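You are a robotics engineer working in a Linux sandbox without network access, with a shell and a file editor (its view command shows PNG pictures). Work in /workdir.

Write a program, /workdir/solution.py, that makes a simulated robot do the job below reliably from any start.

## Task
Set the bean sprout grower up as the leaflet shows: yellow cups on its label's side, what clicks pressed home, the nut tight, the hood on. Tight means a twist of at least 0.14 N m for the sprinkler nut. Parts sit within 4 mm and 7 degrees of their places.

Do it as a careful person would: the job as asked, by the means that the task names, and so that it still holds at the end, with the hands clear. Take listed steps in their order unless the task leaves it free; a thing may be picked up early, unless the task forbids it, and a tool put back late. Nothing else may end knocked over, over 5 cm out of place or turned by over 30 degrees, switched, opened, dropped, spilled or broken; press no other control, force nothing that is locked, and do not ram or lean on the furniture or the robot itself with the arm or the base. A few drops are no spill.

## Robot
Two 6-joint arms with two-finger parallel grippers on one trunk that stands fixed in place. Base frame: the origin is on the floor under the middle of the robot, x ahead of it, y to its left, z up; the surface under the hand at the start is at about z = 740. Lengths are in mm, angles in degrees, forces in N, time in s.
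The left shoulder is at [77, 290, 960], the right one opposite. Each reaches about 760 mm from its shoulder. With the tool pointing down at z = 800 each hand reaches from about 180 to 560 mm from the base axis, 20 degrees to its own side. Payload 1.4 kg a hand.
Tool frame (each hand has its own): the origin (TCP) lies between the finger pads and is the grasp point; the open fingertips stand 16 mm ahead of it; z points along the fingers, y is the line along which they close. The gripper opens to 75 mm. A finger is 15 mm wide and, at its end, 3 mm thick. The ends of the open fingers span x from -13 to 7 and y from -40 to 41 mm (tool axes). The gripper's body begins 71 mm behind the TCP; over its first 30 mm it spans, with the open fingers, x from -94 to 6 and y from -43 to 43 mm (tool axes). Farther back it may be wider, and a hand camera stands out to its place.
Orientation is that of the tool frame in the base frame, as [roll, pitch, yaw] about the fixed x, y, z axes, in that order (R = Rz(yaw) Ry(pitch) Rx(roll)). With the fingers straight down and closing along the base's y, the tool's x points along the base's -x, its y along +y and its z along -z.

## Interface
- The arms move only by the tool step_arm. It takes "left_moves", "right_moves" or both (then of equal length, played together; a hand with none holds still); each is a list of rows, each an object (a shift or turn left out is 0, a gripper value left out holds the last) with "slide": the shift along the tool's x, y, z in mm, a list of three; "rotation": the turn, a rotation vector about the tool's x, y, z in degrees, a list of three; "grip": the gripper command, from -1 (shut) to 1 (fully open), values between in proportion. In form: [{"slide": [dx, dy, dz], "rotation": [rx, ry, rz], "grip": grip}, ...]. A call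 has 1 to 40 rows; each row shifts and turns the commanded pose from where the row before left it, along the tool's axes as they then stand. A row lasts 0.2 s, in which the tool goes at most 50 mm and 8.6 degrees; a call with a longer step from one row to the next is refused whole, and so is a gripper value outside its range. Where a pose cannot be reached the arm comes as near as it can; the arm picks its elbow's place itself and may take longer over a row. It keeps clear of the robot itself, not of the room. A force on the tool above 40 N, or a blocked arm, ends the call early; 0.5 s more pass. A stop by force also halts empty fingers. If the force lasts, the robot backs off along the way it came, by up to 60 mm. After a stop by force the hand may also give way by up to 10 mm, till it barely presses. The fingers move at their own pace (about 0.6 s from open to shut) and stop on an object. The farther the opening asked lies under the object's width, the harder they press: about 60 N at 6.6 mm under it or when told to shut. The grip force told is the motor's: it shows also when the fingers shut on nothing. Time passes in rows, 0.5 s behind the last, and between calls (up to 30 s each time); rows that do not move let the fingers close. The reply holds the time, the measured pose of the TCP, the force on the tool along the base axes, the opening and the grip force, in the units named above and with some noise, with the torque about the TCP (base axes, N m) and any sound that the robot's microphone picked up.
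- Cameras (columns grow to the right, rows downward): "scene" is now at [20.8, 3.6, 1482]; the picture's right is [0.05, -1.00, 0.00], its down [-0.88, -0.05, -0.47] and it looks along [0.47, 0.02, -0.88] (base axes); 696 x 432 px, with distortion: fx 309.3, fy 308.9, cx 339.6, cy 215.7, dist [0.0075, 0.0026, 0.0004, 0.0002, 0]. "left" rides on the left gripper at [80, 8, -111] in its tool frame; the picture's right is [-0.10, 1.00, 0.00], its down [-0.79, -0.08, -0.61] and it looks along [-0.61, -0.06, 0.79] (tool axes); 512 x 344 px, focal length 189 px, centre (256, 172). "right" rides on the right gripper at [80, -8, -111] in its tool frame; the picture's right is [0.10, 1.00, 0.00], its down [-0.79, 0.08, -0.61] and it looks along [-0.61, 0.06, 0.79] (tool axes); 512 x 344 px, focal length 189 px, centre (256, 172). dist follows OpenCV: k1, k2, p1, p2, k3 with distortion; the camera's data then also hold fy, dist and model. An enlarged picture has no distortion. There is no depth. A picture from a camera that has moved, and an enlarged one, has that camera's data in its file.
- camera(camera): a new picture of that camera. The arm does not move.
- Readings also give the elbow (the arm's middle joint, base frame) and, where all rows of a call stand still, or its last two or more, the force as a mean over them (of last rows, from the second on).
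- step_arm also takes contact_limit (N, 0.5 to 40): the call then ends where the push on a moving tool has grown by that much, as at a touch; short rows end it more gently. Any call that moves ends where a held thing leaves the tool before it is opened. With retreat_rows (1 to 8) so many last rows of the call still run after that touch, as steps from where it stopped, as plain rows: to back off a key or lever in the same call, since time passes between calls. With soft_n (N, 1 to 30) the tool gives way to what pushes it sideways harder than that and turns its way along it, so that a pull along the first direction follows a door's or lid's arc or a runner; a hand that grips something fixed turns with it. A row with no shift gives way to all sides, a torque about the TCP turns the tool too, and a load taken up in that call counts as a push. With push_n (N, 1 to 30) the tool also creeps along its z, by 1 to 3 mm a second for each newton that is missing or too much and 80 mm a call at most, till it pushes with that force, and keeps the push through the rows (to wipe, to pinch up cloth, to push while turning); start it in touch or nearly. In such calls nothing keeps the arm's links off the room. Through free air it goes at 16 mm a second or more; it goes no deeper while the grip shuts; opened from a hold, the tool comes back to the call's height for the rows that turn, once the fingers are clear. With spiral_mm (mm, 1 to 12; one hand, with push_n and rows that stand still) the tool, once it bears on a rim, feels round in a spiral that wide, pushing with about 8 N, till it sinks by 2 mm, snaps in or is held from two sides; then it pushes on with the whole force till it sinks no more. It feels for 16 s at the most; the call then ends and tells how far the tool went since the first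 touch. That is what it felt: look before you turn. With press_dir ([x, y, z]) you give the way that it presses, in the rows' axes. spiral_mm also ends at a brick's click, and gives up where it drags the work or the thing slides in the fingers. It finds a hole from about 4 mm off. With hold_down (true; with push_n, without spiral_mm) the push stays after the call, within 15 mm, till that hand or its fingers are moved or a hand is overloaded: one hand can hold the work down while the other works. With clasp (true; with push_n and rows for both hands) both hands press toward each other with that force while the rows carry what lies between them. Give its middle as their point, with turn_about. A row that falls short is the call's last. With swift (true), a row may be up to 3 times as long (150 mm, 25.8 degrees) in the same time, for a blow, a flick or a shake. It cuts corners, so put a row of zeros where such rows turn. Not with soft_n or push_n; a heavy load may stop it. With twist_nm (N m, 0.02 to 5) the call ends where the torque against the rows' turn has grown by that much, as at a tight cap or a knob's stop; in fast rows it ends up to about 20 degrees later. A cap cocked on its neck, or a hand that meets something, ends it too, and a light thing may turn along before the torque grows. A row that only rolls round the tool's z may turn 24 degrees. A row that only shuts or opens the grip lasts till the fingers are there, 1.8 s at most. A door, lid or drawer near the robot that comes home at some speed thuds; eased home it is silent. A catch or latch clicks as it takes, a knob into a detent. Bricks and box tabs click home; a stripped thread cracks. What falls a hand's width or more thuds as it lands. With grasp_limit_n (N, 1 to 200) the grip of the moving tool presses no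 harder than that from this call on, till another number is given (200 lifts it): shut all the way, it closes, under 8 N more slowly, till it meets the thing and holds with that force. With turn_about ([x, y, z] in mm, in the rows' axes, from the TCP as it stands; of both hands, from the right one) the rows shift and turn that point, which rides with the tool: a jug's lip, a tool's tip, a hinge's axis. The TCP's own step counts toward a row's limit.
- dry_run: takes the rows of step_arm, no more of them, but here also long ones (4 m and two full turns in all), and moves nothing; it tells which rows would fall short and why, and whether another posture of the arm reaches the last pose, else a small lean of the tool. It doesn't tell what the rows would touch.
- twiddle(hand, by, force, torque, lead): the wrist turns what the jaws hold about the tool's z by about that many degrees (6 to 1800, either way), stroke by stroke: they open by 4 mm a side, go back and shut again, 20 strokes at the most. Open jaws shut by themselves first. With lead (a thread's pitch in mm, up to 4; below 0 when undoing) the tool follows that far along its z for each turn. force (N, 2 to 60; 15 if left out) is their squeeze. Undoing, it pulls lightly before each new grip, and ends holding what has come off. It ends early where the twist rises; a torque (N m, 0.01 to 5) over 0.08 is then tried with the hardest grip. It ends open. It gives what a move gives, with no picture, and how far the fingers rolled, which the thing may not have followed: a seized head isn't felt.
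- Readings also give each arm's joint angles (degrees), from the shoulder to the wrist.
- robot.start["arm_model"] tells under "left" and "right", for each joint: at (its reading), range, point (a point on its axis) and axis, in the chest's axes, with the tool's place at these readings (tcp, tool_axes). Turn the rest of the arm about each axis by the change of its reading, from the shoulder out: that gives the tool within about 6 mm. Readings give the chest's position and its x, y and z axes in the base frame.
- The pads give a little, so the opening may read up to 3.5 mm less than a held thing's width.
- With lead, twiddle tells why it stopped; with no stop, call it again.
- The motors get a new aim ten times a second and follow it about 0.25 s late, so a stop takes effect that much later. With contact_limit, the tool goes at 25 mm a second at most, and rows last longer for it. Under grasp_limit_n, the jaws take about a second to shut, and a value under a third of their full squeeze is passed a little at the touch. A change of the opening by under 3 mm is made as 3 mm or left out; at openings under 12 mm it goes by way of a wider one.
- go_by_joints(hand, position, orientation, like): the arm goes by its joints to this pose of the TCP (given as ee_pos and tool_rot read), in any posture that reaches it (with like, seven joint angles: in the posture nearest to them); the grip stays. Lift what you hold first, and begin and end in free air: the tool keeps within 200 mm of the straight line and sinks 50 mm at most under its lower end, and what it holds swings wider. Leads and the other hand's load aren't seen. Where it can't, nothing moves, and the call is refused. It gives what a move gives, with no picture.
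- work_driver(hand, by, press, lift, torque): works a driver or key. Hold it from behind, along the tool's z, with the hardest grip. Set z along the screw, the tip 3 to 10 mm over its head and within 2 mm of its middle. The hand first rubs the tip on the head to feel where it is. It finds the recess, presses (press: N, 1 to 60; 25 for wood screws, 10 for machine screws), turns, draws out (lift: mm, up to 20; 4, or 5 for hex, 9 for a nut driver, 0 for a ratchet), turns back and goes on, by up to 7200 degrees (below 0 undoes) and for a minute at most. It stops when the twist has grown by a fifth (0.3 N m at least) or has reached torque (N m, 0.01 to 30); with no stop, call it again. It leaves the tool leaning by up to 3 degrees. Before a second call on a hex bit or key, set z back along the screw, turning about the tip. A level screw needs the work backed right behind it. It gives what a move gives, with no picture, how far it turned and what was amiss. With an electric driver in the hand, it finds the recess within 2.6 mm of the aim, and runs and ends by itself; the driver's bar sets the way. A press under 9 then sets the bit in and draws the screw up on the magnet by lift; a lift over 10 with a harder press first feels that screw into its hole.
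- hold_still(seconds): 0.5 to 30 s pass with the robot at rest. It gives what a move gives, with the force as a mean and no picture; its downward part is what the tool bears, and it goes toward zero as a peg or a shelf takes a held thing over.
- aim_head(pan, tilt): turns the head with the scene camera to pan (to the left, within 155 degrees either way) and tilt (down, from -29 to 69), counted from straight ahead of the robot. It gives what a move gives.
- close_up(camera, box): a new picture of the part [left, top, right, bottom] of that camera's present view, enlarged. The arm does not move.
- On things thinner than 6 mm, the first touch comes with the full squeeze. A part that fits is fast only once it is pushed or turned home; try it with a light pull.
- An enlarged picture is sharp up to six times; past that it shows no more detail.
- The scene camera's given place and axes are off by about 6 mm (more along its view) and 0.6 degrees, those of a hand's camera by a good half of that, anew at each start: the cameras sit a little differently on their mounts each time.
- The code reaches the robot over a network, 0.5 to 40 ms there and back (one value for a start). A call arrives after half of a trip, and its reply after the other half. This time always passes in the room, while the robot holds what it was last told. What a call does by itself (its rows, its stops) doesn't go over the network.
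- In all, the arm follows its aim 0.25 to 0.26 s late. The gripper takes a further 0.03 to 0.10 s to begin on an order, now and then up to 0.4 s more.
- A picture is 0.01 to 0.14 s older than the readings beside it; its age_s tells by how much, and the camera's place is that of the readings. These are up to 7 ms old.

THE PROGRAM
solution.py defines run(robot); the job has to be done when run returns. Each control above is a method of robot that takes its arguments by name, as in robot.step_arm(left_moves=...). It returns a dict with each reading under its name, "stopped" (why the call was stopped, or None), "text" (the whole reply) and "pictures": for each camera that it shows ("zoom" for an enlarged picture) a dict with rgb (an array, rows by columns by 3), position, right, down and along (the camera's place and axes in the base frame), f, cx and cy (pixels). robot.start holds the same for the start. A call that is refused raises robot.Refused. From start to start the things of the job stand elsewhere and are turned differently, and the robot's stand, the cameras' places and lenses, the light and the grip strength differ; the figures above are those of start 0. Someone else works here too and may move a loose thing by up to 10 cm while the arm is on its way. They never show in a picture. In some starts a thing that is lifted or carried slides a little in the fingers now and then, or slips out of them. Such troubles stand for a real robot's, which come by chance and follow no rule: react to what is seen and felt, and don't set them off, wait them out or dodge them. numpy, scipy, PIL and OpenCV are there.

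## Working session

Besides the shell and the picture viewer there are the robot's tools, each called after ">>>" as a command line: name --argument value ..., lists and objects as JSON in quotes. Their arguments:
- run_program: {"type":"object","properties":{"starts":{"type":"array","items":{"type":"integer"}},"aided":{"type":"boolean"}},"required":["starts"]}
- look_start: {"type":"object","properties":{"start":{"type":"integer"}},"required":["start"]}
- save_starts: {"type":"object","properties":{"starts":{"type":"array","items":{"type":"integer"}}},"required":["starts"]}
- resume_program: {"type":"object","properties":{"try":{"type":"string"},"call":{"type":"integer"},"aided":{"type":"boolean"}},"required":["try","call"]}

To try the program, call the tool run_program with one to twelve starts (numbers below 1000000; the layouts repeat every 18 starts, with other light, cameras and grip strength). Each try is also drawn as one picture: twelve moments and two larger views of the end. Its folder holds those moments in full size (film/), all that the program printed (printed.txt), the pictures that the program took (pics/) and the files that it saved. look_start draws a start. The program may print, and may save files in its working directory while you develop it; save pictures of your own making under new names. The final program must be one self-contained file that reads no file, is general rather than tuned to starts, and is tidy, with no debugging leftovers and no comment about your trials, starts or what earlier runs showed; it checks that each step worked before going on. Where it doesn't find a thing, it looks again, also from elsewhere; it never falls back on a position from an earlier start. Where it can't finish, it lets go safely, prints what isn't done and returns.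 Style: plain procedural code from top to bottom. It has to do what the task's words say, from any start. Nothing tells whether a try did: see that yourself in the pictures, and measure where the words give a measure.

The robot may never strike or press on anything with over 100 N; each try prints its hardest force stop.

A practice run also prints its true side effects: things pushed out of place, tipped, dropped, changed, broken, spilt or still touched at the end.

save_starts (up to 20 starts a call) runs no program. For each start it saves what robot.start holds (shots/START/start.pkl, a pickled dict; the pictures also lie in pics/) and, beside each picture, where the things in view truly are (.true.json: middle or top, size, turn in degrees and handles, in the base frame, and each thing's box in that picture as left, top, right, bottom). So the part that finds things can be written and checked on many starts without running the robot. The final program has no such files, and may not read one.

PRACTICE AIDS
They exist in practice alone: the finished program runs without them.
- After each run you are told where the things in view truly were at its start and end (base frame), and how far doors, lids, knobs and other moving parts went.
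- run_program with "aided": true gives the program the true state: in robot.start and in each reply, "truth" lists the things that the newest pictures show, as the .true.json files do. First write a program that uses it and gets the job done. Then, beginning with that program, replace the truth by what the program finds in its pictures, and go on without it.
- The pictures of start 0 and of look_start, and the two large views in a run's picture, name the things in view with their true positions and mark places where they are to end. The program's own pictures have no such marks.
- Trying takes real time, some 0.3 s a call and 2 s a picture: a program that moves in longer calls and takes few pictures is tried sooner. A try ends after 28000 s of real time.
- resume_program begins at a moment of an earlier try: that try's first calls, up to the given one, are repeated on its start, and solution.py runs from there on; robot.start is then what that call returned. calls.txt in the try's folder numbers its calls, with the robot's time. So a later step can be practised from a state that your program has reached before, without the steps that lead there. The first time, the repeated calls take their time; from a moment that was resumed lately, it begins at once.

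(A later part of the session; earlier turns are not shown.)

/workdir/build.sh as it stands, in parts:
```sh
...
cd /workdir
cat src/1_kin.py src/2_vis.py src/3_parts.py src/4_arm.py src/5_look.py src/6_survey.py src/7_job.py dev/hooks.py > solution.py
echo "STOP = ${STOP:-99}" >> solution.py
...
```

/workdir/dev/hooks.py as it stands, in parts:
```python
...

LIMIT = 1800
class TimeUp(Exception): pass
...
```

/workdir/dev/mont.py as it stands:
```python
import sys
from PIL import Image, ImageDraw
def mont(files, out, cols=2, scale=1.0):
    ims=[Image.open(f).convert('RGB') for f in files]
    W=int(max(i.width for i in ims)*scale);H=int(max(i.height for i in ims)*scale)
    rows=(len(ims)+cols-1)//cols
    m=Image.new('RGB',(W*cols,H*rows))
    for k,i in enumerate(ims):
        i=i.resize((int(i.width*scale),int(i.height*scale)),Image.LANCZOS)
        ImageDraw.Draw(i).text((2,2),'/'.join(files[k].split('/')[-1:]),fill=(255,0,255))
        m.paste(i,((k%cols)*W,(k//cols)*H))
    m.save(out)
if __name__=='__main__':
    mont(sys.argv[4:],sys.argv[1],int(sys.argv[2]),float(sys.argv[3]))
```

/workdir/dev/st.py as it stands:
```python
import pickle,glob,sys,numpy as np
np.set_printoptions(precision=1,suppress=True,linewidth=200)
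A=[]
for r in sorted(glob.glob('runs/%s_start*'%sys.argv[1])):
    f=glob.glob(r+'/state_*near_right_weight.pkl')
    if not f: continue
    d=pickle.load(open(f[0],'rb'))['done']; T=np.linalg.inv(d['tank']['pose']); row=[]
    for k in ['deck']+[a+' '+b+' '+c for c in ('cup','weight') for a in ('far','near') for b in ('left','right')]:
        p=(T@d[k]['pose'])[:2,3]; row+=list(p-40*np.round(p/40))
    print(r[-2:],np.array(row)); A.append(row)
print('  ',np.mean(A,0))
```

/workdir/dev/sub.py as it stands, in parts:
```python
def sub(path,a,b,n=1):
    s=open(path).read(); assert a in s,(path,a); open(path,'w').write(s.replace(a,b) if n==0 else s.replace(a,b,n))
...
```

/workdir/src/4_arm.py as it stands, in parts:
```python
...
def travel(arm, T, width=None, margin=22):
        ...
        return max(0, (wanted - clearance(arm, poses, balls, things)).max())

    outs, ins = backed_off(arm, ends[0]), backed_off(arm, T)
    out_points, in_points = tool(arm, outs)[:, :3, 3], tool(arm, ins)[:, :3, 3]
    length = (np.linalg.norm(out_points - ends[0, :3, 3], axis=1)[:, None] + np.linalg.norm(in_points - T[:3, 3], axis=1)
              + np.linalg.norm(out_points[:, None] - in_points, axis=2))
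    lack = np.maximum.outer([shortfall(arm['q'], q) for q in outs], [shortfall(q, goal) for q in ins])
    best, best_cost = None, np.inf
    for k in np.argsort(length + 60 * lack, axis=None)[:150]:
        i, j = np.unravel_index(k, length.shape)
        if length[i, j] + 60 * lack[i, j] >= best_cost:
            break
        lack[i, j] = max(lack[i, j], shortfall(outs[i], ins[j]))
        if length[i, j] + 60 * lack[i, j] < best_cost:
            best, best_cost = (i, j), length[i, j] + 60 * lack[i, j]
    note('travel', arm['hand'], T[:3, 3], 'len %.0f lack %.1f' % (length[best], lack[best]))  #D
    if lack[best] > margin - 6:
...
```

```bash
cd /workdir && python3 dev/mont.py /tmp/a.png 2 1.2 runs/047_start86/v279_cross.jpg runs/047_start86/v282_cross.jpg runs/047_start93/v260_cross.jpg runs/047_start93/v262_cross.jpg; grep -B22 -A3 -m1 "TROUBLE the nut does" runs/047_start83/trace.txt | grep -v -E "chi|miss|sight|base" | cut -c1-150;  grep -B8 -A12 -m1 "TROUBLE the nut is" runs/047_start87/trace.txt | grep -v -E "chi|miss|sight|base" | cut -c1-150
```

```text
[580 905s] line [-0.72 -0.6 ] gap 8.7
[581 907s] line [-1.55 -1.9 ] gap 9.3
[582 908s] line [1.53 0.73] gap 8.0
[583 910s] line [-1.3  -1.38] gap 9.8
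[584 911s] line [0.33 0.85] gap 8.9
[585 913s] line [-1.08 -0.33] gap 9.9
[586 915s] line [0.68 0.29] gap 9.3
[587 916s] line [0.8 0.9] gap 9.0
[588 918s] line [-0.4   0.26] gap 10.0
[589 920s] lowered [-1.13 -0.2   5.59] [-1.22  0.45  0.87] F [-4.5, -2.6, 1.1] w 29.1
[590 921s] press 3 [527.7    1.34 898.13]
[591 923s] pushed [-0.52  1.12  6.29] [-1.21  0.25  1.07] F [0.3, -0.3, -1.1] w 29.1
[594 924s] v232 load 0.77 [ 0.04 -0.   -0.06] [0.   0.05 0.09] [0.18 0.06 0.26 0.27 0.18 0.24] 29.1 7.8
[594 924s] line [ 1.61 -2.12] gap 12.3
[595 926s] line [ 0.7 -1.3] gap 11.9
[596 928s] line [ 0.11 -0.35] gap 12.0
[597 930s] lowered [2.82 1.27 5.88] [-0.82 -0.33 -0.54] F [-2.0, -1.2, 1.4] w 29.0
[598 931s] press 3 [530.7    4.08 898.5 ]
[599 932s] pushed [3.26 0.6  6.78] [-0.73 -0.42 -0.58] F [3.1, 2.3, 1.8] w 29.0
[599 932s] TROUBLE the nut does not go in
[599 932s] ===== nut
[604 937s] travel right [ 598.17 -375.87  790.03] len 533 lack 0.0
[609 949s] travel right [ 230. -480. 1020.] len 426 lack 0.0
[487 786s] v217 near 0.85 [0.02 0.35 0.6 ] [-2.28  0.47 -6.16]
[490 791s] width 28.9
[492 792s] v218 load 0.24 [2.79 1.81 0.82] [ 0.21 -3.61  0.16] [0.41 0.12 0.76 0.89 0.62 0.75] 28.9 7.6
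[493 792s] v219 load 0.29 [2.5  1.27 0.14] [ 5.05 -8.63  3.3 ] [0.42 0.16 0.92 0.92 1.09 0.83] 28.9 7.6
[493 792s] TROUBLE the nut is not seen in the fingers
[493 792s] ===== nut
[498 798s] travel right [ 544.12 -475.55  781.25] len 5 lack 0.0
[503 806s] travel right [ 230. -480. 1020.] len 375 lack 0.0
[506 809s] v220 retank 0.53 [-0.31  0.24 -0.35] -0.14189253613644232
[509 809s] v221 nut 0.19 [418.05 604.02 759.57] tilt 129 depth 4.9 raw 0.47 sup 0.13 col 0.26
[510 809s] v222 nut 0.88 [ 538.89 -469.59  746.75] tilt 15 depth -10.4 raw 0.88 sup 0.80 col 0.93
[510 809s] grip right nut lean 30 yaw 324 30 cost 144 116 26
[510 809s] plan right nut cost 144 lean 30 [ 538.89 -469.59  746.75]
[510 809s] travel right [ 519.51 -470.32  802.39] len 363 lack 0.0
```

View /tmp/a.png

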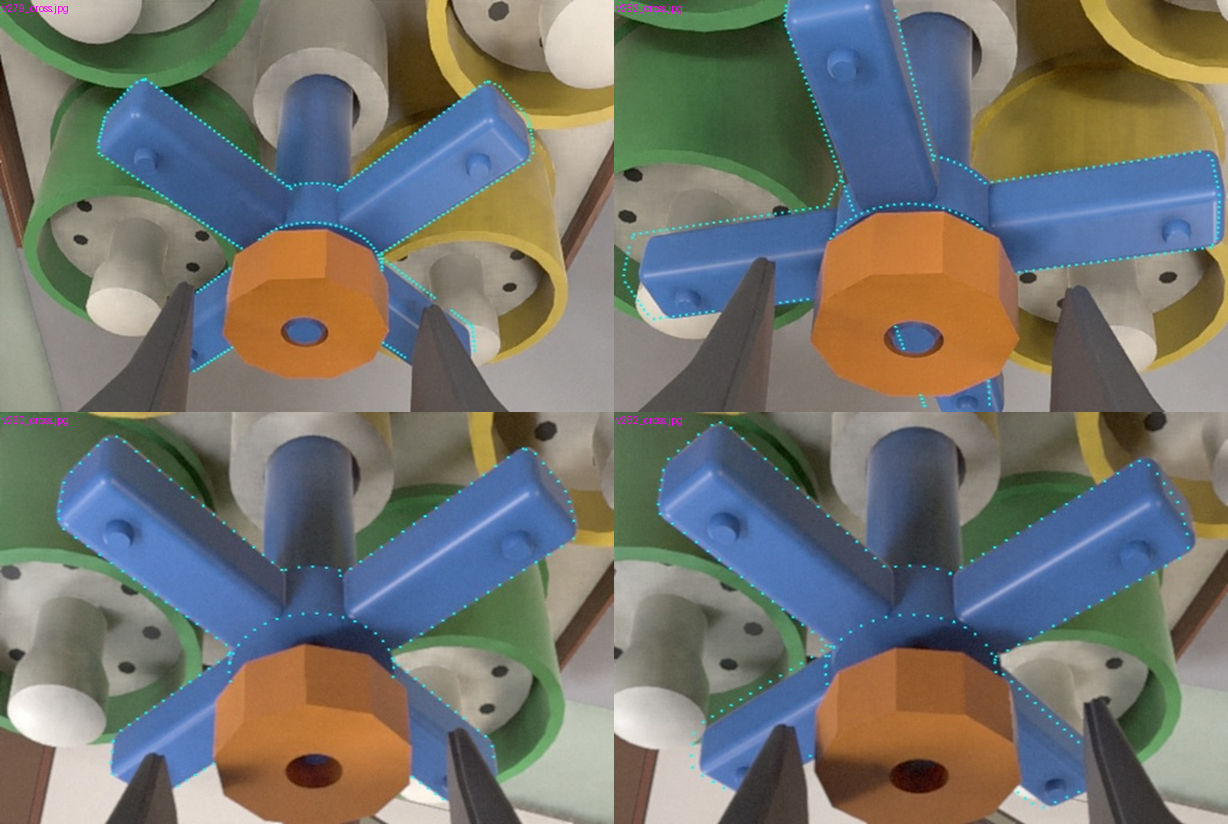

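```bash
cd /workdir && cat > /tmp/p.py <<'EOF'
exec(open('/workdir/dev/sub.py').read())
sub('src/4_arm.py',"np.argsort(length + 60 * lack, axis=None)[:150]:","np.argsort(length + 60 * lack, axis=None):")
sub('dev/hooks.py',"LIMIT = 1800","LIMIT = 2400")
EOF
python3 /tmp/p.py; ./build.sh; df -h . | tail -1
```

```text
/dev/vda        252G  9.6G   72G  12% /
```

>>> run_program --starts '[94,111,96,97,98,100,102,103,104,106,107,108]'

```text
start 94: the program ran to its end; ended at 1138 s after 693 calls; force stops 0; side effects: none; picture: runs/050_start94/film.png
truly, at the start (base frame, mm): cup deck middle [430.0, 325.0, 764.0], turned -90.0 degrees; soybean cup middle [268.0, 502.0, 776.0], turned -44.0 degrees; bean weight middle [201.0, 245.0, 764.0], turned -75.0 degrees; soybean cup middle [255.0, -60.0, 776.0], turned -90.0 degrees; bean weight middle [227.0, 176.0, 764.0], turned -111.0 degrees; mung bean cup middle [290.0, -145.0, 776.0], turned 174.0 degrees; bean weight middle [255.0, 101.0, 764.0], turned -90.0 degrees; mung bean cup middle [255.0, 340.0, 776.0], turned -90.0 degrees; bean weight middle [288.0, 25.0, 764.0], turned -4.0 degrees; sprinkler cross middle [255.0, -255.0, 762.0], turned -90.0 degrees; smoked hood middle [430.0, -122.0, 813.0], turned -90.0 degrees; drain cap middle [441.0, -296.0, 759.0], turned 102.0 degrees; water pump middle [575.0, 385.0, 755.0], turned 75.0 degrees; riser pipe middle [400.0, 462.0, 802.0], turned -90.0 degrees; sprinkler nut middle [509.0, -304.0, 756.0], turned 88.0 degrees; grey sprouter board middle [370.0, 100.0, 754.0], turned -90.0 degrees
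truly, at the end (base frame, mm): cup deck middle [429.0, 100.0, 804.0], turned -90.0 degrees; soybean cup middle [387.0, 140.0, 809.0], turned -124.0 degrees; bean weight middle [388.0, 139.0, 837.0], turned -79.0 degrees; soybean cup middle [389.0, 61.0, 809.0], turned -100.0 degrees; bean weight middle [469.0, 140.0, 837.0], turned -42.0 degrees; mung bean cup middle [469.0, 139.0, 809.0], turned 24.0 degrees; bean weight middle [467.0, 63.0, 837.0], turned -53.0 degrees; mung bean cup middle [468.0, 61.0, 809.0], turned -166.0 degrees; bean weight middle [390.0, 61.0, 837.0], turned 22.0 degrees; sprinkler cross middle [430.0, 100.0, 862.0], turned -177.0 degrees; smoked hood middle [430.0, 101.0, 849.0], turned -90.0 degrees; drain cap middle [430.0, 52.0, 765.0], turned 79.0 degrees; water pump middle [430.0, 100.0, 770.0], turned 90.0 degrees; riser pipe middle [430.0, 100.0, 829.0], turned 38.0 degrees; sprinkler nut middle [430.0, 100.0, 875.0], turned -146.0 degrees

start 111: the program ran to its end; ended at 1273 s after 746 calls; force stops 0; side effects: none; picture: runs/050_start111/film.png
truly, at the start (base frame, mm): cup deck middle [430.0, 225.0, 764.0], turned -90.0 degrees; soybean cup middle [302.0, 496.0, 767.0], turned 22.0 degrees; bean weight middle [211.0, 149.0, 764.0], turned 101.0 degrees; soybean cup middle [255.0, -160.0, 776.0], turned -90.0 degrees; bean weight middle [255.0, 78.0, 764.0], turned -90.0 degrees; mung bean cup middle [255.0, -250.0, 776.0], turned -90.0 degrees; bean weight middle [255.0, 1.0, 764.0], turned -90.0 degrees; mung bean cup middle [336.0, 402.0, 776.0], turned -179.0 degrees; bean weight middle [191.0, -84.0, 762.0], turned -148.0 degrees; sprinkler cross middle [255.0, -355.0, 762.0], turned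 -90.0 degrees; smoked hood middle [430.0, -222.0, 813.0], turned -90.0 degrees; drain cap middle [487.0, -431.0, 751.0], turned 179.0 degrees; water pump middle [510.0, 381.0, 764.0], turned -134.0 degrees; riser pipe middle [400.0, 362.0, 802.0], turned -90.0 degrees; sprinkler nut middle [335.0, -420.0, 751.0], turned 1.0 degrees; grey sprouter board middle [370.0, 0.0, 754.0], turned -90.0 degrees
truly, at the end (base frame, mm): cup deck middle [429.0, -1.0, 804.0], turned -90.0 degrees; soybean cup middle [388.0, 40.0, 809.0], turned -58.0 degrees; bean weight middle [389.0, 41.0, 837.0], turned 154.0 degrees; soybean cup middle [388.0, -42.0, 809.0], turned -108.0 degrees; bean weight middle [466.0, 41.0, 837.0], turned -58.0 degrees; mung bean cup middle [468.0, 41.0, 809.0], turned -98.0 degrees; bean weight middle [469.0, -41.0, 837.0], turned -131.0 degrees; mung bean cup middle [468.0, -41.0, 809.0], turned 119.0 degrees; bean weight middle [388.0, -41.0, 837.0], turned -129.0 degrees; sprinkler cross middle [430.0, 0.0, 862.0], turned -177.0 degrees; smoked hood middle [430.0, 0.0, 849.0], turned -90.0 degrees; water pump middle [430.0, 0.0, 770.0], turned 180.0 degrees; riser pipe middle [430.0, 0.0, 829.0], turned 46.0 degrees; sprinkler nut middle [430.0, 0.0, 875.0], turned -155.0 degrees; blue shorts middle [569.0, 542.0, 777.0], its own corners (two of the hem, then the upper outer ends) [[559.0, 496.0, 745.0], [689.0, 505.0, 745.0], [687.0, 610.0, 750.0], [539.0, 635.0, 746.0]], the middle of its top edge [645.0, 562.0, 745.0], 18% lying open

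start 96: the program ran to its end; ended at 1576 s after 945 calls; force stops 0; side effects: none; picture: runs/050_start96/film.png
truly, at the start (base frame, mm): cup deck middle [552.0, 195.0, 764.0], turned -95.0 degrees; soybean cup middle [432.0, 363.0, 776.0], turned 115.0 degrees; bean weight middle [375.0, 152.0, 764.0], turned 31.0 degrees; soybean cup middle [405.0, -160.0, 776.0], turned -90.0 degrees; bean weight middle [379.0, 74.0, 764.0], turned -141.0 degrees; mung bean cup middle [405.0, -250.0, 776.0], turned -90.0 degrees; bean weight middle [405.0, 1.0, 764.0], turned -90.0 degrees; mung bean cup middle [405.0, 240.0, 776.0], turned -90.0 degrees; bean weight middle [404.0, -90.0, 764.0], turned -168.0 degrees; sprinkler cross middle [405.0, -355.0, 762.0], turned -90.0 degrees; smoked hood middle [580.0, -222.0, 813.0], turned -90.0 degrees; drain cap middle [662.0, -402.0, 759.0], turned -57.0 degrees; water pump middle [661.0, 387.0, 764.0], turned -128.0 degrees; riser pipe middle [550.0, 362.0, 802.0], turned -90.0 degrees; sprinkler nut middle [561.0, -405.0, 756.0], turned -29.0 degrees; grey sprouter board middle [520.0, 0.0, 754.0], turned -90.0 degrees
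truly, at the end (base frame, mm): cup deck middle [581.0, 0.0, 804.0], turned -90.0 degrees; soybean cup middle [541.0, 40.0, 809.0], turned 77.0 degrees; bean weight middle [620.0, 38.0, 837.0], turned 38.0 degrees; soybean cup middle [541.0, -39.0, 809.0], turned -82.0 degrees; bean weight middle [542.0, 40.0, 837.0], turned -138.0 degrees; mung bean cup middle [622.0, -40.0, 809.0], turned -83.0 degrees; bean weight middle [621.0, -39.0, 837.0], turned -128.0 degrees; mung bean cup middle [621.0, 38.0, 809.0], turned -144.0 degrees; bean weight middle [540.0, -38.0, 837.0], turned -177.0 degrees; sprinkler cross middle [580.0, 0.0, 862.0], turned 88.0 degrees; smoked hood middle [579.0, -1.0, 849.0], turned -90.0 degrees; water pump middle [581.0, 0.0, 770.0], turned -180.0 degrees; riser pipe middle [581.0, 0.0, 829.0], turned 114.0 degrees; sprinkler nut middle [581.0, 0.0, 875.0], turned 118.0 degrees
drain cap: the cap is not seen in the fingers

start 97: the program ran to its end; ended at 1592 s after 911 calls; force stops 0; side effects: none; picture: runs/050_start97/film.png
truly, at the start (base frame, mm): cup deck middle [480.0, 175.0, 764.0], turned -90.0 degrees; soybean cup middle [296.0, 243.0, 776.0], turned 80.0 degrees; bean weight middle [240.0, 122.0, 762.0], turned 55.0 degrees; soybean cup middle [305.0, -210.0, 776.0], turned -90.0 degrees; bean weight middle [336.0, 20.0, 764.0], turned 14.0 degrees; mung bean cup middle [305.0, -300.0, 776.0], turned -90.0 degrees; bean weight middle [243.0, 0.0, 763.0], turned -75.0 degrees; mung bean cup middle [332.0, 436.0, 767.0], turned -14.0 degrees; bean weight middle [277.0, -124.0, 764.0], turned -130.0 degrees; sprinkler cross middle [305.0, -405.0, 762.0], turned -90.0 degrees; smoked hood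 middle [480.0, -272.0, 813.0], turned -90.0 degrees; drain cap middle [569.0, -413.0, 759.0], turned -156.0 degrees; water pump middle [451.0, 429.0, 755.0], turned -15.0 degrees; riser pipe middle [450.0, 312.0, 802.0], turned -90.0 degrees; sprinkler nut middle [513.0, -470.0, 751.0], turned 120.0 degrees; grey sprouter board middle [420.0, -50.0, 754.0], turned -90.0 degrees
truly, at the end (base frame, mm): cup deck middle [480.0, -51.0, 804.0], turned -91.0 degrees; soybean cup middle [440.0, -11.0, 809.0], turned 84.0 degrees; bean weight middle [440.0, -13.0, 837.0], turned 123.0 degrees; soybean cup middle [441.0, -89.0, 809.0], turned -72.0 degrees; bean weight middle [521.0, -11.0, 837.0], turned 40.0 degrees; mung bean cup middle [519.0, -91.0, 809.0], turned -113.0 degrees; bean weight middle [442.0, -89.0, 837.0], turned 40.0 degrees; mung bean cup middle [521.0, -10.0, 809.0], turned -137.0 degrees; bean weight middle [520.0, -91.0, 837.0], turned -152.0 degrees; sprinkler cross middle [482.0, -49.0, 862.0], turned 94.0 degrees; smoked hood middle [480.0, -51.0, 849.0], turned -89.0 degrees; water pump middle [481.0, -50.0, 770.0], turned 0.0 degrees; riser pipe middle [481.0, -50.0, 829.0], turned 49.0 degrees; sprinkler nut middle [481.0, -50.0, 875.0], turned -15.0 degrees
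drain cap: the cap is not seen in the fingers
nut: the nut does not go in

start 98: the program ran to its end; ended at 1448 s after 825 calls; force stops 0; side effects: none; picture: runs/050_start98/film.png
truly, at the start (base frame, mm): cup deck middle [430.0, 225.0, 764.0], turned -90.0 degrees; soybean cup middle [286.0, 468.0, 767.0], turned 56.0 degrees; bean weight middle [244.0, 168.0, 764.0], turned 8.0 degrees; soybean cup middle [288.0, -171.0, 776.0], turned -87.0 degrees; bean weight middle [208.0, 77.0, 764.0], turned -12.0 degrees; mung bean cup middle [255.0, -250.0, 776.0], turned -90.0 degrees; bean weight middle [291.0, -3.0, 764.0], turned -114.0 degrees; mung bean cup middle [255.0, 240.0, 776.0], turned -90.0 degrees; bean weight middle [215.0, -45.0, 764.0], turned -89.0 degrees; sprinkler cross middle [255.0, -355.0, 762.0], turned -90.0 degrees; smoked hood middle [430.0, -222.0, 813.0], turned -90.0 degrees; drain cap middle [356.0, -356.0, 759.0], turned -52.0 degrees; water pump middle [392.0, 426.0, 760.0], turned 22.0 degrees; riser pipe middle [400.0, 362.0, 802.0], turned -90.0 degrees; sprinkler nut middle [446.0, -377.0, 756.0], turned -57.0 degrees; grey sprouter board middle [370.0, 0.0, 754.0], turned -90.0 degrees
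truly, at the end (base frame, mm): cup deck middle [430.0, 0.0, 804.0], turned -90.0 degrees; soybean cup middle [388.0, 41.0, 809.0], turned -33.0 degrees; bean weight middle [472.0, 42.0, 837.0], turned 48.0 degrees; soybean cup middle [389.0, -40.0, 809.0], turned 174.0 degrees; bean weight middle [387.0, 40.0, 837.0], turned -123.0 degrees; mung bean cup middle [471.0, 42.0, 809.0], turned 86.0 degrees; bean weight middle [471.0, -39.0, 837.0], turned -145.0 degrees; mung bean cup middle [471.0, -38.0, 809.0], turned -124.0 degrees; bean weight middle [390.0, -39.0, 837.0], turned -100.0 degrees; sprinkler cross middle [431.0, -1.0, 862.0], turned -176.0 degrees; smoked hood middle [430.0, 1.0, 849.0], turned -89.0 degrees; water pump middle [430.0, 0.0, 770.0], turned 0.0 degrees; riser pipe middle [431.0, 0.0, 829.0], turned 47.0 degrees; sprinkler nut middle [431.0, 0.0, 875.0], turned 57.0 degrees; blue shorts middle [570.0, 541.0, 777.0], its own corners (two of the hem, then the upper outer ends) [[559.0, 496.0, 745.0], [689.0, 505.0, 745.0], [688.0, 609.0, 750.0], [540.0, 635.0, 746.0]], the middle of its top edge [645.0, 562.0, 745.0], 18% lying open
far left cup: the right arm was stopped: stopped in row 20 (right hand): the held thing left the tool; the commanded pose is now the measured one

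start 100: the program ran to its end; ended at 1331 s after 810 calls; force stops 0; side effects: none; picture: runs/050_start100/film.png
truly, at the start (base frame, mm): cup deck middle [530.0, 225.0, 764.0], turned -90.0 degrees; soybean cup middle [334.0, 343.0, 776.0], turned -81.0 degrees; bean weight middle [289.0, 89.0, 762.0], turned 115.0 degrees; soybean cup middle [355.0, -160.0, 776.0], turned -90.0 degrees; bean weight middle [375.0, 85.0, 764.0], turned -145.0 degrees; mung bean cup middle [355.0, -250.0, 776.0], turned -90.0 degrees; bean weight middle [340.0, -4.0, 764.0], turned -171.0 degrees; mung bean cup middle [360.0, 219.0, 776.0], turned 20.0 degrees; bean weight middle [378.0, -84.0, 764.0], turned -85.0 degrees; sprinkler cross middle [355.0, -355.0, 762.0], turned -90.0 degrees; smoked hood middle [530.0, -222.0, 813.0], turned -90.0 degrees; drain cap middle [440.0, -404.0, 759.0], turned 111.0 degrees; water pump middle [442.0, 433.0, 759.0], turned 70.0 degrees; riser pipe middle [500.0, 362.0, 802.0], turned -90.0 degrees; sprinkler nut middle [606.0, -394.0, 756.0], turned 27.0 degrees; grey sprouter board middle [470.0, 0.0, 754.0], turned -90.0 degrees
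truly, at the end (base frame, mm): cup deck middle [530.0, -1.0, 804.0], turned -90.0 degrees; soybean cup middle [489.0, 40.0, 809.0], turned -114.0 degrees; bean weight middle [567.0, -42.0, 837.0], turned -12.0 degrees; soybean cup middle [491.0, -40.0, 809.0], turned -84.0 degrees; bean weight middle [490.0, 41.0, 837.0], turned -144.0 degrees; mung bean cup middle [568.0, -42.0, 809.0], turned -122.0 degrees; bean weight middle [569.0, 41.0, 837.0], turned -138.0 degrees; mung bean cup middle [568.0, 41.0, 809.0], turned -35.0 degrees; bean weight middle [492.0, -39.0, 837.0], turned -88.0 degrees; sprinkler cross middle [530.0, 1.0, 862.0], turned 92.0 degrees; smoked hood middle [529.0, -1.0, 849.0], turned -90.0 degrees; drain cap middle [530.0, -48.0, 765.0], turned 105.0 degrees; water pump middle [530.0, 0.0, 770.0], turned -2.0 degrees; riser pipe middle [530.0, 0.0, 829.0], turned 29.0 degrees; sprinkler nut middle [530.0, 0.0, 875.0], turned 103.0 degrees

start 102: the program ran to its end; ended at 1257 s after 759 calls; force stops 0; side effects: none; picture: runs/050_start102/film.png
truly, at the start (base frame, mm): cup deck middle [480.0, 175.0, 764.0], turned -90.0 degrees; soybean cup middle [380.0, 320.0, 776.0], turned -64.0 degrees; bean weight middle [344.0, 108.0, 764.0], turned -91.0 degrees; soybean cup middle [305.0, -210.0, 776.0], turned -90.0 degrees; bean weight middle [242.0, 28.0, 762.0], turned 164.0 degrees; mung bean cup middle [305.0, -300.0, 776.0], turned -90.0 degrees; bean weight middle [315.0, -47.0, 764.0], turned 96.0 degrees; mung bean cup middle [294.0, 202.0, 776.0], turned -81.0 degrees; bean weight middle [279.0, -115.0, 764.0], turned -96.0 degrees; sprinkler cross middle [305.0, -405.0, 762.0], turned -90.0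 degrees; smoked hood middle [480.0, -272.0, 813.0], turned -90.0 degrees; drain cap middle [403.0, -426.0, 759.0], turned 158.0 degrees; water pump middle [604.0, 309.0, 760.0], turned 173.0 degrees; riser pipe middle [450.0, 312.0, 802.0], turned -90.0 degrees; sprinkler nut middle [522.0, -423.0, 756.0], turned 162.0 degrees; grey sprouter board middle [420.0, -50.0, 754.0], turned -90.0 degrees
truly, at the end (base frame, mm): cup deck middle [479.0, -49.0, 804.0], turned -90.0 degrees; soybean cup middle [441.0, -11.0, 809.0], turned -102.0 degrees; bean weight middle [519.0, -10.0, 837.0], turned -88.0 degrees; soybean cup middle [439.0, -90.0, 809.0], turned -91.0 degrees; bean weight middle [442.0, -11.0, 837.0], turned 19.0 degrees; mung bean cup middle [518.0, -89.0, 809.0], turned -128.0 degrees; bean weight middle [518.0, -89.0, 837.0], turned 77.0 degrees; mung bean cup middle [518.0, -9.0, 809.0], turned -123.0 degrees; bean weight middle [440.0, -89.0, 837.0], turned -120.0 degrees; sprinkler cross middle [479.0, -50.0, 862.0], turned -89.0 degrees; smoked hood middle [480.0, -51.0, 849.0], turned 0.0 degrees; drain cap middle [480.0, -98.0, 765.0], turned 148.0 degrees; water pump middle [480.0, -50.0, 770.0], turned -179.0 degrees; riser pipe middle [480.0, -50.0, 829.0], turned 110.0 degrees; sprinkler nut middle [480.0, -50.0, 875.0], turned -99.0 degrees
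nut: the right arm fell short

start 103: the program ran to its end; ended at 1255 s after 727 calls; force stops 0; side effects: none; picture: runs/050_start103/film.png
truly, at the start (base frame, mm): cup deck middle [430.0, 225.0, 764.0], turned -90.0 degrees; soybean cup middle [311.0, 369.0, 776.0], turned -49.0 degrees; bean weight middle [255.0, 155.0, 764.0], turned -90.0 degrees; soybean cup middle [255.0, -160.0, 776.0], turned -90.0 degrees; bean weight middle [299.0, 61.0, 764.0], turned 170.0 degrees; mung bean cup middle [255.0, -250.0, 776.0], turned -90.0 degrees; bean weight middle [213.0, -8.0, 764.0], turned -80.0 degrees; mung bean cup middle [305.0, 225.0, 776.0], turned -87.0 degrees; bean weight middle [292.0, -79.0, 764.0], turned -40.0 degrees; sprinkler cross middle [255.0, -355.0, 762.0], turned -90.0 degrees; smoked hood middle [430.0, -222.0, 813.0], turned -90.0 degrees; drain cap middle [348.0, -391.0, 759.0], turned 5.0 degrees; water pump middle [598.0, 379.0, 755.0], turned 88.0 degrees; riser pipe middle [400.0, 362.0, 802.0], turned -90.0 degrees; sprinkler nut middle [476.0, -421.0, 750.0], turned -122.0 degrees; grey sprouter board middle [370.0, 0.0, 754.0], turned -90.0 degrees
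truly, at the end (base frame, mm): cup deck middle [429.0, 0.0, 804.0], turned -90.0 degrees; soybean cup middle [388.0, 40.0, 809.0], turned -111.0 degrees; bean weight middle [468.0, 38.0, 837.0], turned -67.0 degrees; soybean cup middle [389.0, -41.0, 809.0], turned -110.0 degrees; bean weight middle [388.0, 40.0, 837.0], turned 175.0 degrees; mung bean cup middle [468.0, 39.0, 809.0], turned -112.0 degrees; bean weight middle [390.0, -41.0, 837.0], turned -96.0 degrees; mung bean cup middle [469.0, -41.0, 809.0], turned -91.0 degrees; bean weight middle [470.0, -41.0, 837.0], turned -47.0 degrees; sprinkler cross middle [430.0, 0.0, 862.0], turned 92.0 degrees; smoked hood middle [429.0, -1.0, 849.0], turned -90.0 degrees; drain cap middle [430.0, -48.0, 765.0], turned -6.0 degrees; water pump middle [430.0, 0.0, 770.0], turned 90.0 degrees; riser pipe middle [430.0, 0.0, 829.0], turned 42.0 degrees; sprinkler nut middle [430.0, 0.0, 875.0], turned 1.0 degrees; blue shorts middle [570.0, 541.0, 777.0], its own corners (two of the hem, then the upper outer ends) [[559.0, 496.0, 745.0], [689.0, 505.0, 745.0], [688.0, 609.0, 750.0], [540.0, 635.0, 746.0]], the middle of its top edge [645.0, 562.0, 745.0], 18% lying open

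start 104: the program ran to its end; ended at 1206 s after 712 calls; force stops 0; side effects: none; picture: runs/050_start104/film.png
truly, at the start (base frame, mm): cup deck middle [480.0, 175.0, 764.0], turned -90.0 degrees; soybean cup middle [373.0, 439.0, 767.0], turned -174.0 degrees; bean weight middle [344.0, 113.0, 764.0], turned -41.0 degrees; soybean cup middle [305.0, -210.0, 776.0], turned -90.0 degrees; bean weight middle [348.0, 37.0, 764.0], turned -11.0 degrees; mung bean cup middle [305.0, -300.0, 776.0], turned -90.0 degrees; bean weight middle [279.0, -37.0, 764.0], turned 128.0 degrees; mung bean cup middle [305.0, 190.0, 776.0], turned -90.0 degrees; bean weight middle [277.0, -126.0, 764.0], turned -27.0 degrees; sprinkler cross middle [305.0, -405.0, 762.0], turned -90.0 degrees; smoked hood middle [480.0, -272.0, 813.0], turned -90.0 degrees; drain cap middle [502.0, -438.0, 759.0], turned 109.0 degrees; water pump middle [603.0, 321.0, 761.0], turned -22.0 degrees; riser pipe middle [450.0, 312.0, 802.0], turned -90.0 degrees; sprinkler nut middle [556.0, -458.0, 756.0], turned 45.0 degrees; grey sprouter board middle [420.0, -50.0, 754.0], turned -90.0 degrees
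truly, at the end (base frame, mm): cup deck middle [479.0, -50.0, 804.0], turned -90.0 degrees; soybean cup middle [438.0, -9.0, 809.0], turned 126.0 degrees; bean weight middle [438.0, -8.0, 837.0], turned -43.0 degrees; soybean cup middle [439.0, -91.0, 809.0], turned -81.0 degrees; bean weight middle [519.0, -12.0, 837.0], turned -7.0 degrees; mung bean cup middle [518.0, -91.0, 809.0], turned -116.0 degrees; bean weight middle [517.0, -91.0, 837.0], turned 100.0 degrees; mung bean cup middle [518.0, -11.0, 809.0], turned -153.0 degrees; bean weight middle [439.0, -90.0, 837.0], turned -43.0 degrees; sprinkler cross middle [480.0, -49.0, 862.0], turned 90.0 degrees; smoked hood middle [479.0, -50.0, 849.0], turned -90.0 degrees; water pump middle [480.0, -50.0, 770.0], turned 1.0 degrees; riser pipe middle [480.0, -50.0, 829.0], turned 34.0 degrees; sprinkler nut middle [480.0, -50.0, 875.0], turned 146.0 degrees

start 106: the program ran to its end; ended at 1588 s after 893 calls; force stops 0; side effects: none; picture: runs/050_start106/film.png
truly, at the start (base frame, mm): cup deck middle [530.0, 275.0, 764.0], turned -90.0 degrees; soybean cup middle [428.0, 451.0, 776.0], turned 107.0 degrees; bean weight middle [292.0, 229.0, 762.0], turned 5.0 degrees; soybean cup middle [375.0, -108.0, 776.0], turned -118.0 degrees; bean weight middle [329.0, 147.0, 764.0], turned 135.0 degrees; mung bean cup middle [355.0, -200.0, 776.0], turned -90.0 degrees; bean weight middle [395.0, 60.0, 764.0], turned 100.0 degrees; mung bean cup middle [396.0, 346.0, 776.0], turned -118.0 degrees; bean weight middle [355.0, -26.0, 764.0], turned -90.0 degrees; sprinkler cross middle [355.0, -305.0, 762.0], turned -90.0 degrees; smoked hood middle [530.0, -172.0, 813.0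], turned -90.0 degrees; drain cap middle [571.0, -322.0, 759.0], turned -36.0 degrees; water pump middle [745.0, 306.0, 755.0], turned -147.0 degrees; riser pipe middle [500.0, 412.0, 802.0], turned -90.0 degrees; sprinkler nut middle [524.0, -345.0, 756.0], turned -99.0 degrees
truly, at the end (base frame, mm): cup deck middle [530.0, 51.0, 804.0], turned -90.0 degrees; soybean cup middle [490.0, 93.0, 809.0], turned 59.0 degrees; bean weight middle [489.0, 93.0, 837.0], turned -123.0 degrees; soybean cup middle [489.0, 11.0, 809.0], turned -99.0 degrees; bean weight middle [490.0, 11.0, 837.0], turned 139.0 degrees; mung bean cup middle [569.0, 11.0, 809.0], turned -44.0 degrees; bean weight middle [571.0, 90.0, 837.0], turned 114.0 degrees; mung bean cup middle [570.0, 91.0, 809.0], turned -109.0 degrees; bean weight middle [569.0, 12.0, 837.0], turned -97.0 degrees; sprinkler cross middle [531.0, 51.0, 862.0], turned -90.0 degrees; smoked hood middle [531.0, 50.0, 849.0], turned -90.0 degrees; water pump middle [531.0, 51.0, 770.0], turned -90.0 degrees; riser pipe middle [531.0, 51.0, 829.0], turned -3.0 degrees; sprinkler nut middle [531.0, 51.0, 875.0], turned -35.0 degrees
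cross: the cross does not go in

start 107: the program ran to its end; ended at 1463 s after 901 calls; force stops 0; side effects: none; picture: runs/050_start107/film.png
truly, at the start (base frame, mm): cup deck middle [530.0, 275.0, 764.0], turned -90.0 degrees; soybean cup middle [338.0, 365.0, 776.0], turned -67.0 degrees; bean weight middle [313.0, 271.0, 764.0], turned -62.0 degrees; soybean cup middle [355.0, -110.0, 776.0], turned -90.0 degrees; bean weight middle [355.0, 128.0, 764.0], turned -90.0 degrees; mung bean cup middle [355.0, -200.0, 776.0], turned -90.0 degrees; bean weight middle [304.0, 2.0, 764.0], turned 14.0 degrees; mung bean cup middle [443.0, 481.0, 772.0], turned 21.0 degrees; bean weight middle [371.0, -34.0, 764.0], turned -87.0 degrees; sprinkler cross middle [355.0, -305.0, 762.0], turned -90.0 degrees; smoked hood middle [530.0, -172.0, 813.0], turned -90.0 degrees; drain cap middle [583.0, -313.0, 759.0], turned -94.0 degrees; water pump middle [737.0, 425.0, 755.0], turned -20.0 degrees; riser pipe middle [500.0, 412.0, 802.0], turned -90.0 degrees; sprinkler nut middle [590.0, -371.0, 751.0], turned -152.0 degrees; grey sprouter board middle [470.0, 50.0, 754.0], turned -90.0 degrees
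truly, at the end (base frame, mm): cup deck middle [529.0, 49.0, 804.0], turned -90.0 degrees; soybean cup middle [490.0, 89.0, 809.0], turned -102.0 degrees; bean weight middle [491.0, 89.0, 837.0], turned -76.0 degrees; soybean cup middle [489.0, 8.0, 809.0], turned -91.0 degrees; bean weight middle [568.0, 89.0, 837.0], turned -77.0 degrees; mung bean cup middle [569.0, 90.0, 809.0], turned -102.0 degrees; bean weight middle [568.0, 11.0, 837.0], turned 39.0 degrees; mung bean cup middle [568.0, 11.0, 809.0], turned -97.0 degrees; bean weight middle [488.0, 8.0, 837.0], turned -92.0 degrees; sprinkler cross middle [530.0, 51.0, 862.0], turned -176.0 degrees; smoked hood middle [531.0, 51.0, 849.0], turned -90.0 degrees; drain cap middle [530.0, 2.0, 765.0], turned -180.0 degrees; riser pipe middle [530.0, 50.0, 829.0], turned 102.0 degrees; sprinkler nut middle [530.0, 50.0, 875.0], turned 40.0 degrees
drain cap: the cap is not seen in the fingers
nut: no hand can take the nut

start 108: the program ran to its end; ended at 1341 s after 830 calls; force stops 0; side effects: none; picture: runs/050_start108/film.png
truly, at the start (base frame, mm): cup deck middle [451.0, 197.0, 764.0], turned -90.0 degrees; soybean cup middle [287.0, 322.0, 776.0], turned -100.0 degrees; bean weight middle [305.0, 155.0, 764.0], turned -90.0 degrees; soybean cup middle [329.0, -155.0, 776.0], turned 39.0 degrees; bean weight middle [243.0, 77.0, 763.0], turned -180.0 degrees; mung bean cup middle [306.0, -241.0, 776.0], turned -90.0 degrees; bean weight middle [255.0, 2.0, 764.0], turned 113.0 degrees; mung bean cup middle [305.0, 240.0, 776.0], turned -90.0 degrees; bean weight middle [305.0, -76.0, 764.0], turned -90.0 degrees; sprinkler cross middle [305.0, -355.0, 762.0],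 turned -90.0 degrees; smoked hood middle [480.0, -222.0, 813.0], turned -90.0 degrees; drain cap middle [515.0, -393.0, 759.0], turned -2.0 degrees; water pump middle [505.0, 402.0, 764.0], turned 162.0 degrees; riser pipe middle [450.0, 362.0, 802.0], turned -90.0 degrees; sprinkler nut middle [450.0, -389.0, 756.0], turned 2.0 degrees; grey sprouter board middle [420.0, 0.0, 754.0], turned -90.0 degrees
truly, at the end (base frame, mm): cup deck middle [480.0, 1.0, 804.0], turned -90.0 degrees; soybean cup middle [439.0, 41.0, 809.0], turned -144.0 degrees; bean weight middle [522.0, 40.0, 837.0], turned -91.0 degrees; soybean cup middle [440.0, -40.0, 809.0], turned 51.0 degrees; bean weight middle [438.0, 41.0, 837.0], turned -115.0 degrees; mung bean cup middle [519.0, -41.0, 809.0], turned -139.0 degrees; bean weight middle [518.0, -41.0, 837.0], turned 64.0 degrees; mung bean cup middle [521.0, 41.0, 809.0], turned -34.0 degrees; bean weight middle [440.0, -40.0, 837.0], turned -95.0 degrees; sprinkler cross middle [480.0, 1.0, 862.0], turned -176.0 degrees; smoked hood middle [480.0, 1.0, 849.0], turned 0.0 degrees; drain cap middle [480.0, -48.0, 765.0], turned -29.0 degrees; water pump middle [480.0, 0.0, 770.0], turned 90.0 degrees; riser pipe middle [480.0, 0.0, 829.0], turned 25.0 degrees; sprinkler nut middle [480.0, 0.0, 875.0], turned 101.0 degrees
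hood: the hood is not seen over the tank
```

```bash
cd /workdir; python3 dev/st.py 050; grep -h -E "centre|placed|=====" runs/050_start94/trace.txt | grep -A3 -E "far right (cup|weight)"| cut -c1-100;  grep -h -E "centre|placed|=====" runs/050_start111/trace.txt | grep -A3 -E "far left (cup|weight)"| cut -c1-100; for r in runs/050_*; do echo $r $(grep -c " centre " $r/trace.txt); done | tr '\n' ' '
```

```text
00 [-0.5  0.5 -1.3  1.2  2.8  0.6  0.5 -0.8 -0.2  0.1 -0.2  1.2  0.1  0.2  0.4  0.3  1.2  0.9]
02 [-0.5  0.4 -0.1  1.1 -0.2  0.6  1.6 -0.5 -1.   0.1 -0.9 -0.8 -1.8  1.   2.8 -0.8 -0.5  0.1]
03 [ 0.2  0.6 -0.8  0.1  1.2  0.  -0.6 -0.7 -0.5 -0.2 -1.5 -2.3  0.1 -1.1 -1.1 -1.2 -0.  -0.8]
04 [-0.1  0.2 -0.  -0.5 -0.2 -0.5 -0.6  0.3 -1.6 -0.4  0.3 -0.6 -2.4 -1.4 -1.   0.9 -0.9 -0.3]
06 [-0.5  0.8  1.2 -0.6 -0.1  0.4 -0.6  1.2 -0.6  0.8  1.4 -0.9 -0.7  1.6 -0.6  1.3 -0.5 -0.5]
07 [-0.3  0.  -2.1 -0.1  1.8 -0.8  0.4 -0.9 -0.7 -1.1 -0.9 -0.3  1.1 -0.6  0.9 -0.4 -1.8 -1.6]
08 [ 0.5 -0.5  0.6  0.5  0.4 -0.3  0.6 -0.1 -0.7 -1.7  0.  -0.8 -0.4 -1.3 -1.8  1.2 -0.2 -2. ]
11 [-0.3  0.  -0.4  1.2  0.6  1.2 -0.3 -1.4 -1.1 -0.9 -1.8  0.5 -0.3 -0.7 -0.6 -0.4 -1.4 -1.5]
94 [-0.7 -0.5  2.2 -1.1  0.5 -0.2 -0.8  0.5  0.3  0.4  0.5 -1.4 -1.3  2.3 -0.7 -0.   0.5  1. ]
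96 [ 0.9 -0.6 -0.9  0.4  1.1 -3.6  0.7 -0.5  0.7 -1.7  1.1  0.5  0.6  0.3  2.  -0.1 -0.3  1.8]
97 [ 0.8  0.4 -1.4 -0.2 -0.2 -0.5  1.   0.1  0.2 -0.4  0.7 -0.4 -0.5 -0.6  0.4 -1.4  1.8  1.4]
98 [-0.  -0.2 -0.9  0.9  0.5 -2.9 -0.7 -0.  -0.4  0.2 -0.4  0.9  0.  -0.3 -0.9  1.  -0.2  0.1]
   [-0.1  0.1 -0.3  0.3  0.7 -0.5  0.1 -0.2 -0.5 -0.4 -0.1 -0.4 -0.5 -0.1 -0.   0.  -0.2 -0.1]
[199 283s] ===== far right cup
[220 313s] centre [-0.07 -0.45 -0.94] 40.4 -39.9
[224 317s] v108 placed 0.78 [ 0.06 -0.29 -0.88] [ 0.02 -0.1   0.09]
[224 317s] ===== near left cup
--
[317 476s] ===== far right weight
[339 516s] centre [-0.2   2.08  0.57] 40.3 -40.0
[343 521s] v165 placed 0.78 [-1.82  2.43  1.09] [ 0.53  0.6  -0.18]
[343 521s] ===== near left weight
[181 267s] ===== far left cup
[205 308s] centre [-1.75  0.5  -0.32] 40.1 41.4
[209 312s] v103 placed 0.83 [-0.5  -0.23 -1.01] [-0.04 -0.34  0.14]
[209 312s] ===== far right cup
--
[304 462s] ===== far left weight
[331 526s] centre [-1.32  0.8   0.08] 40.6 39.3
[335 530s] v161 placed 0.79 [-1.37 -0.65 -0.46] [ 0.77  1.25 -0.04]
[335 530s] ===== far right weight
runs/050_start100 10 runs/050_start102 12 runs/050_start103 10 runs/050_start104 11 runs/050_start106 10 runs/050_start107 10 runs/050_start108 12 runs/050_start111 13 runs/050_start94 11 runs/050_start96 13 runs/050_start97 13 runs/050_start98 12 
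```

View /workdir/runs/050_start111/film.png

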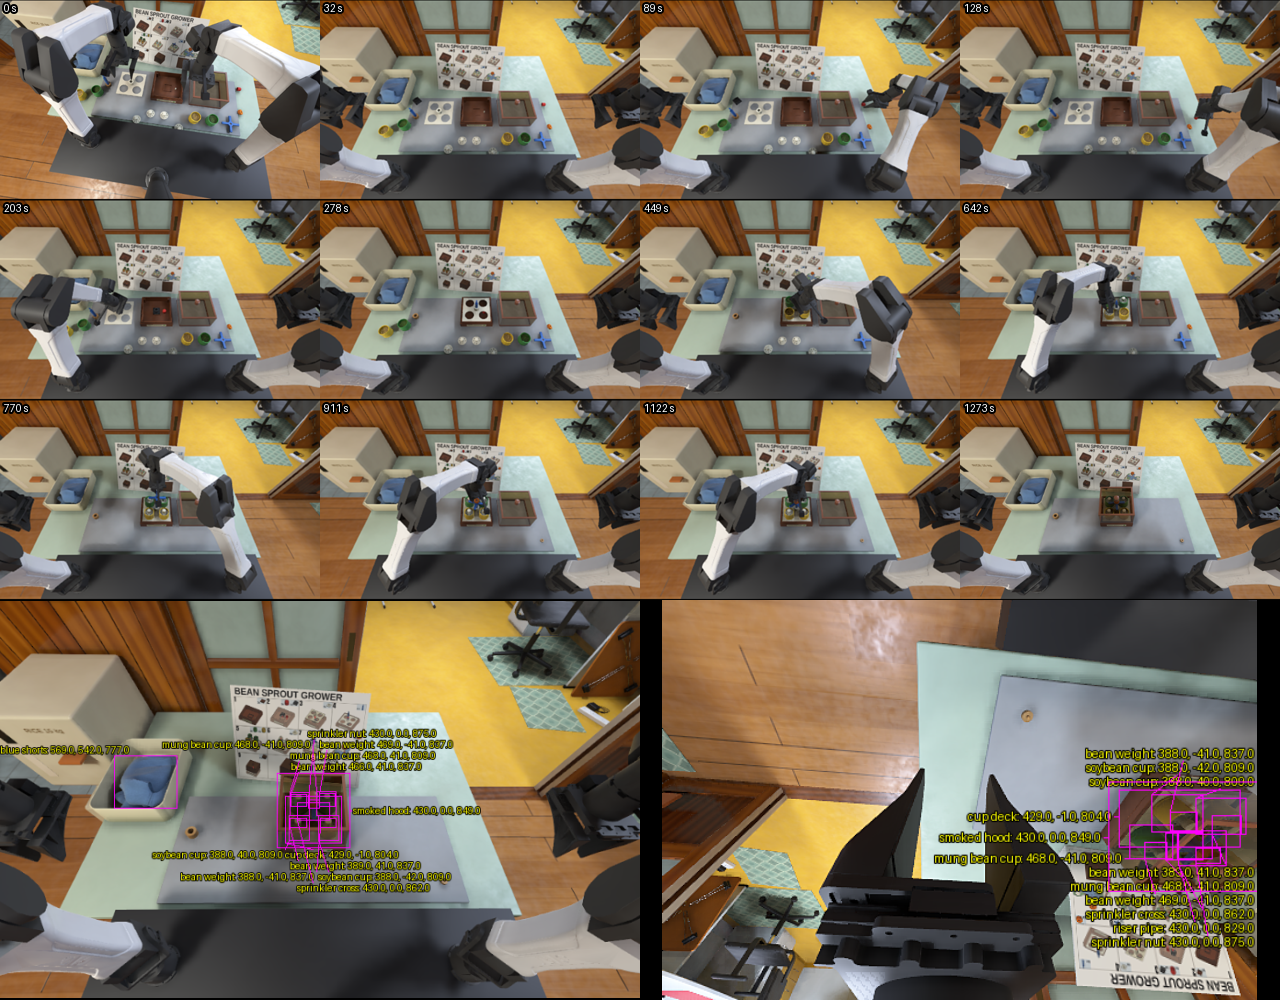

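```bash
cd /workdir && for s in 96 97 107; do grep -B7 -m1 "TROUBLE the cap is" runs/050_start$s/trace.txt | grep -v -E "chi|miss|base" | cut -c1-150; echo; done; F=""; for s in 96 97 107; do for v in $(grep -B2 -m1 "TROUBLE the cap is" runs/050_start$s/trace.txt | grep -o "v[0-9]* load" | tr ' ' '_'); do F="$F runs/050_start$s/$v.jpg"; done; done; python3 dev/mont.py /tmp/a.png 2 1.0 $F
```

```text
[94 174s] REPLY step_arm None ['heard=snap']
[94 174s] press 10 [573.37 -44.23 768.61]
[95 176s] eased [-1.76  2.46  0.58] [-0.51  0.81  0.24] F [-2.7, -2.6, 0.5] w 20.8
[96 176s] v041 sight 0.80 [0.27 0.76 0.87] [ 0.04 -0.2   0.05] [2.35 2.43 2.87 0.49 0.48 0.68]
[97 176s] v042 load 0.00 [ 0.  0. -0.] [-0.  0. -0.] [1.   0.5  1.   0.7  1.96 1.48] 20.8 30.9
[98 176s] v043 load 0.00 [-0.  0.  0.] [0. 0. 0.] [3.71 1.96 3.71 2.7  6.25 5.14] 20.8 30.9
[98 176s] TROUBLE the cap is not seen in the fingers

[82 149s] REPLY step_arm None ['heard=snap']
[82 149s] press 10 [472.31 -91.74 769.33]
[83 150s] eased [-2.36 -0.92  0.45] [-0.35  0.29  0.55] F [0.9, 0.6, 0.6] w 21.1
[84 150s] v039 sight 0.83 [-0.59 -0.56  0.82] [-0.16 -0.52 -0.08] [2.27 2.35 2.43 0.49 0.5  0.64]
[85 150s] v040 load 0.00 [ 0. -0. -0.] [ 0. -0.  0.] [1.   0.5  1.   0.7  1.96 1.48] 21.1 31.0
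[86 150s] v041 load 0.00 [ 0. -0. -0.] [ 0. -0.  0.] [3.71 1.96 3.71 2.7  6.25 5.14] 21.1 31.0
[86 150s] TROUBLE the cap is not seen in the fingers

[70 124s] REPLY step_arm None ['heard=snap']
[70 124s] press 20 [518.81  -4.14 763.89]
[71 126s] eased [-1.52 -0.74 -1.14] [ 1.22 -2.75  0.12] F [-0.2, 0.8, 3.7] w 20.8
[72 126s] v035 sight 0.79 [-0.45 -2.45 -1.79] [-0.25  1.66 -0.19] [2.24 2.42 2.73 0.51 0.49 0.65]
[73 126s] v036 load 0.00 [ 0. -0. -0.] [-0. -0.  0.] [1.   0.5  1.   0.7  1.96 1.48] 20.8 30.4
[74 126s] v037 load 0.00 [ 0. -0.  0.] [0. 0. 0.] [3.71 1.96 3.71 2.7  6.25 5.14] 20.8 30.4
[74 126s] TROUBLE the cap is not seen in the fingers
```

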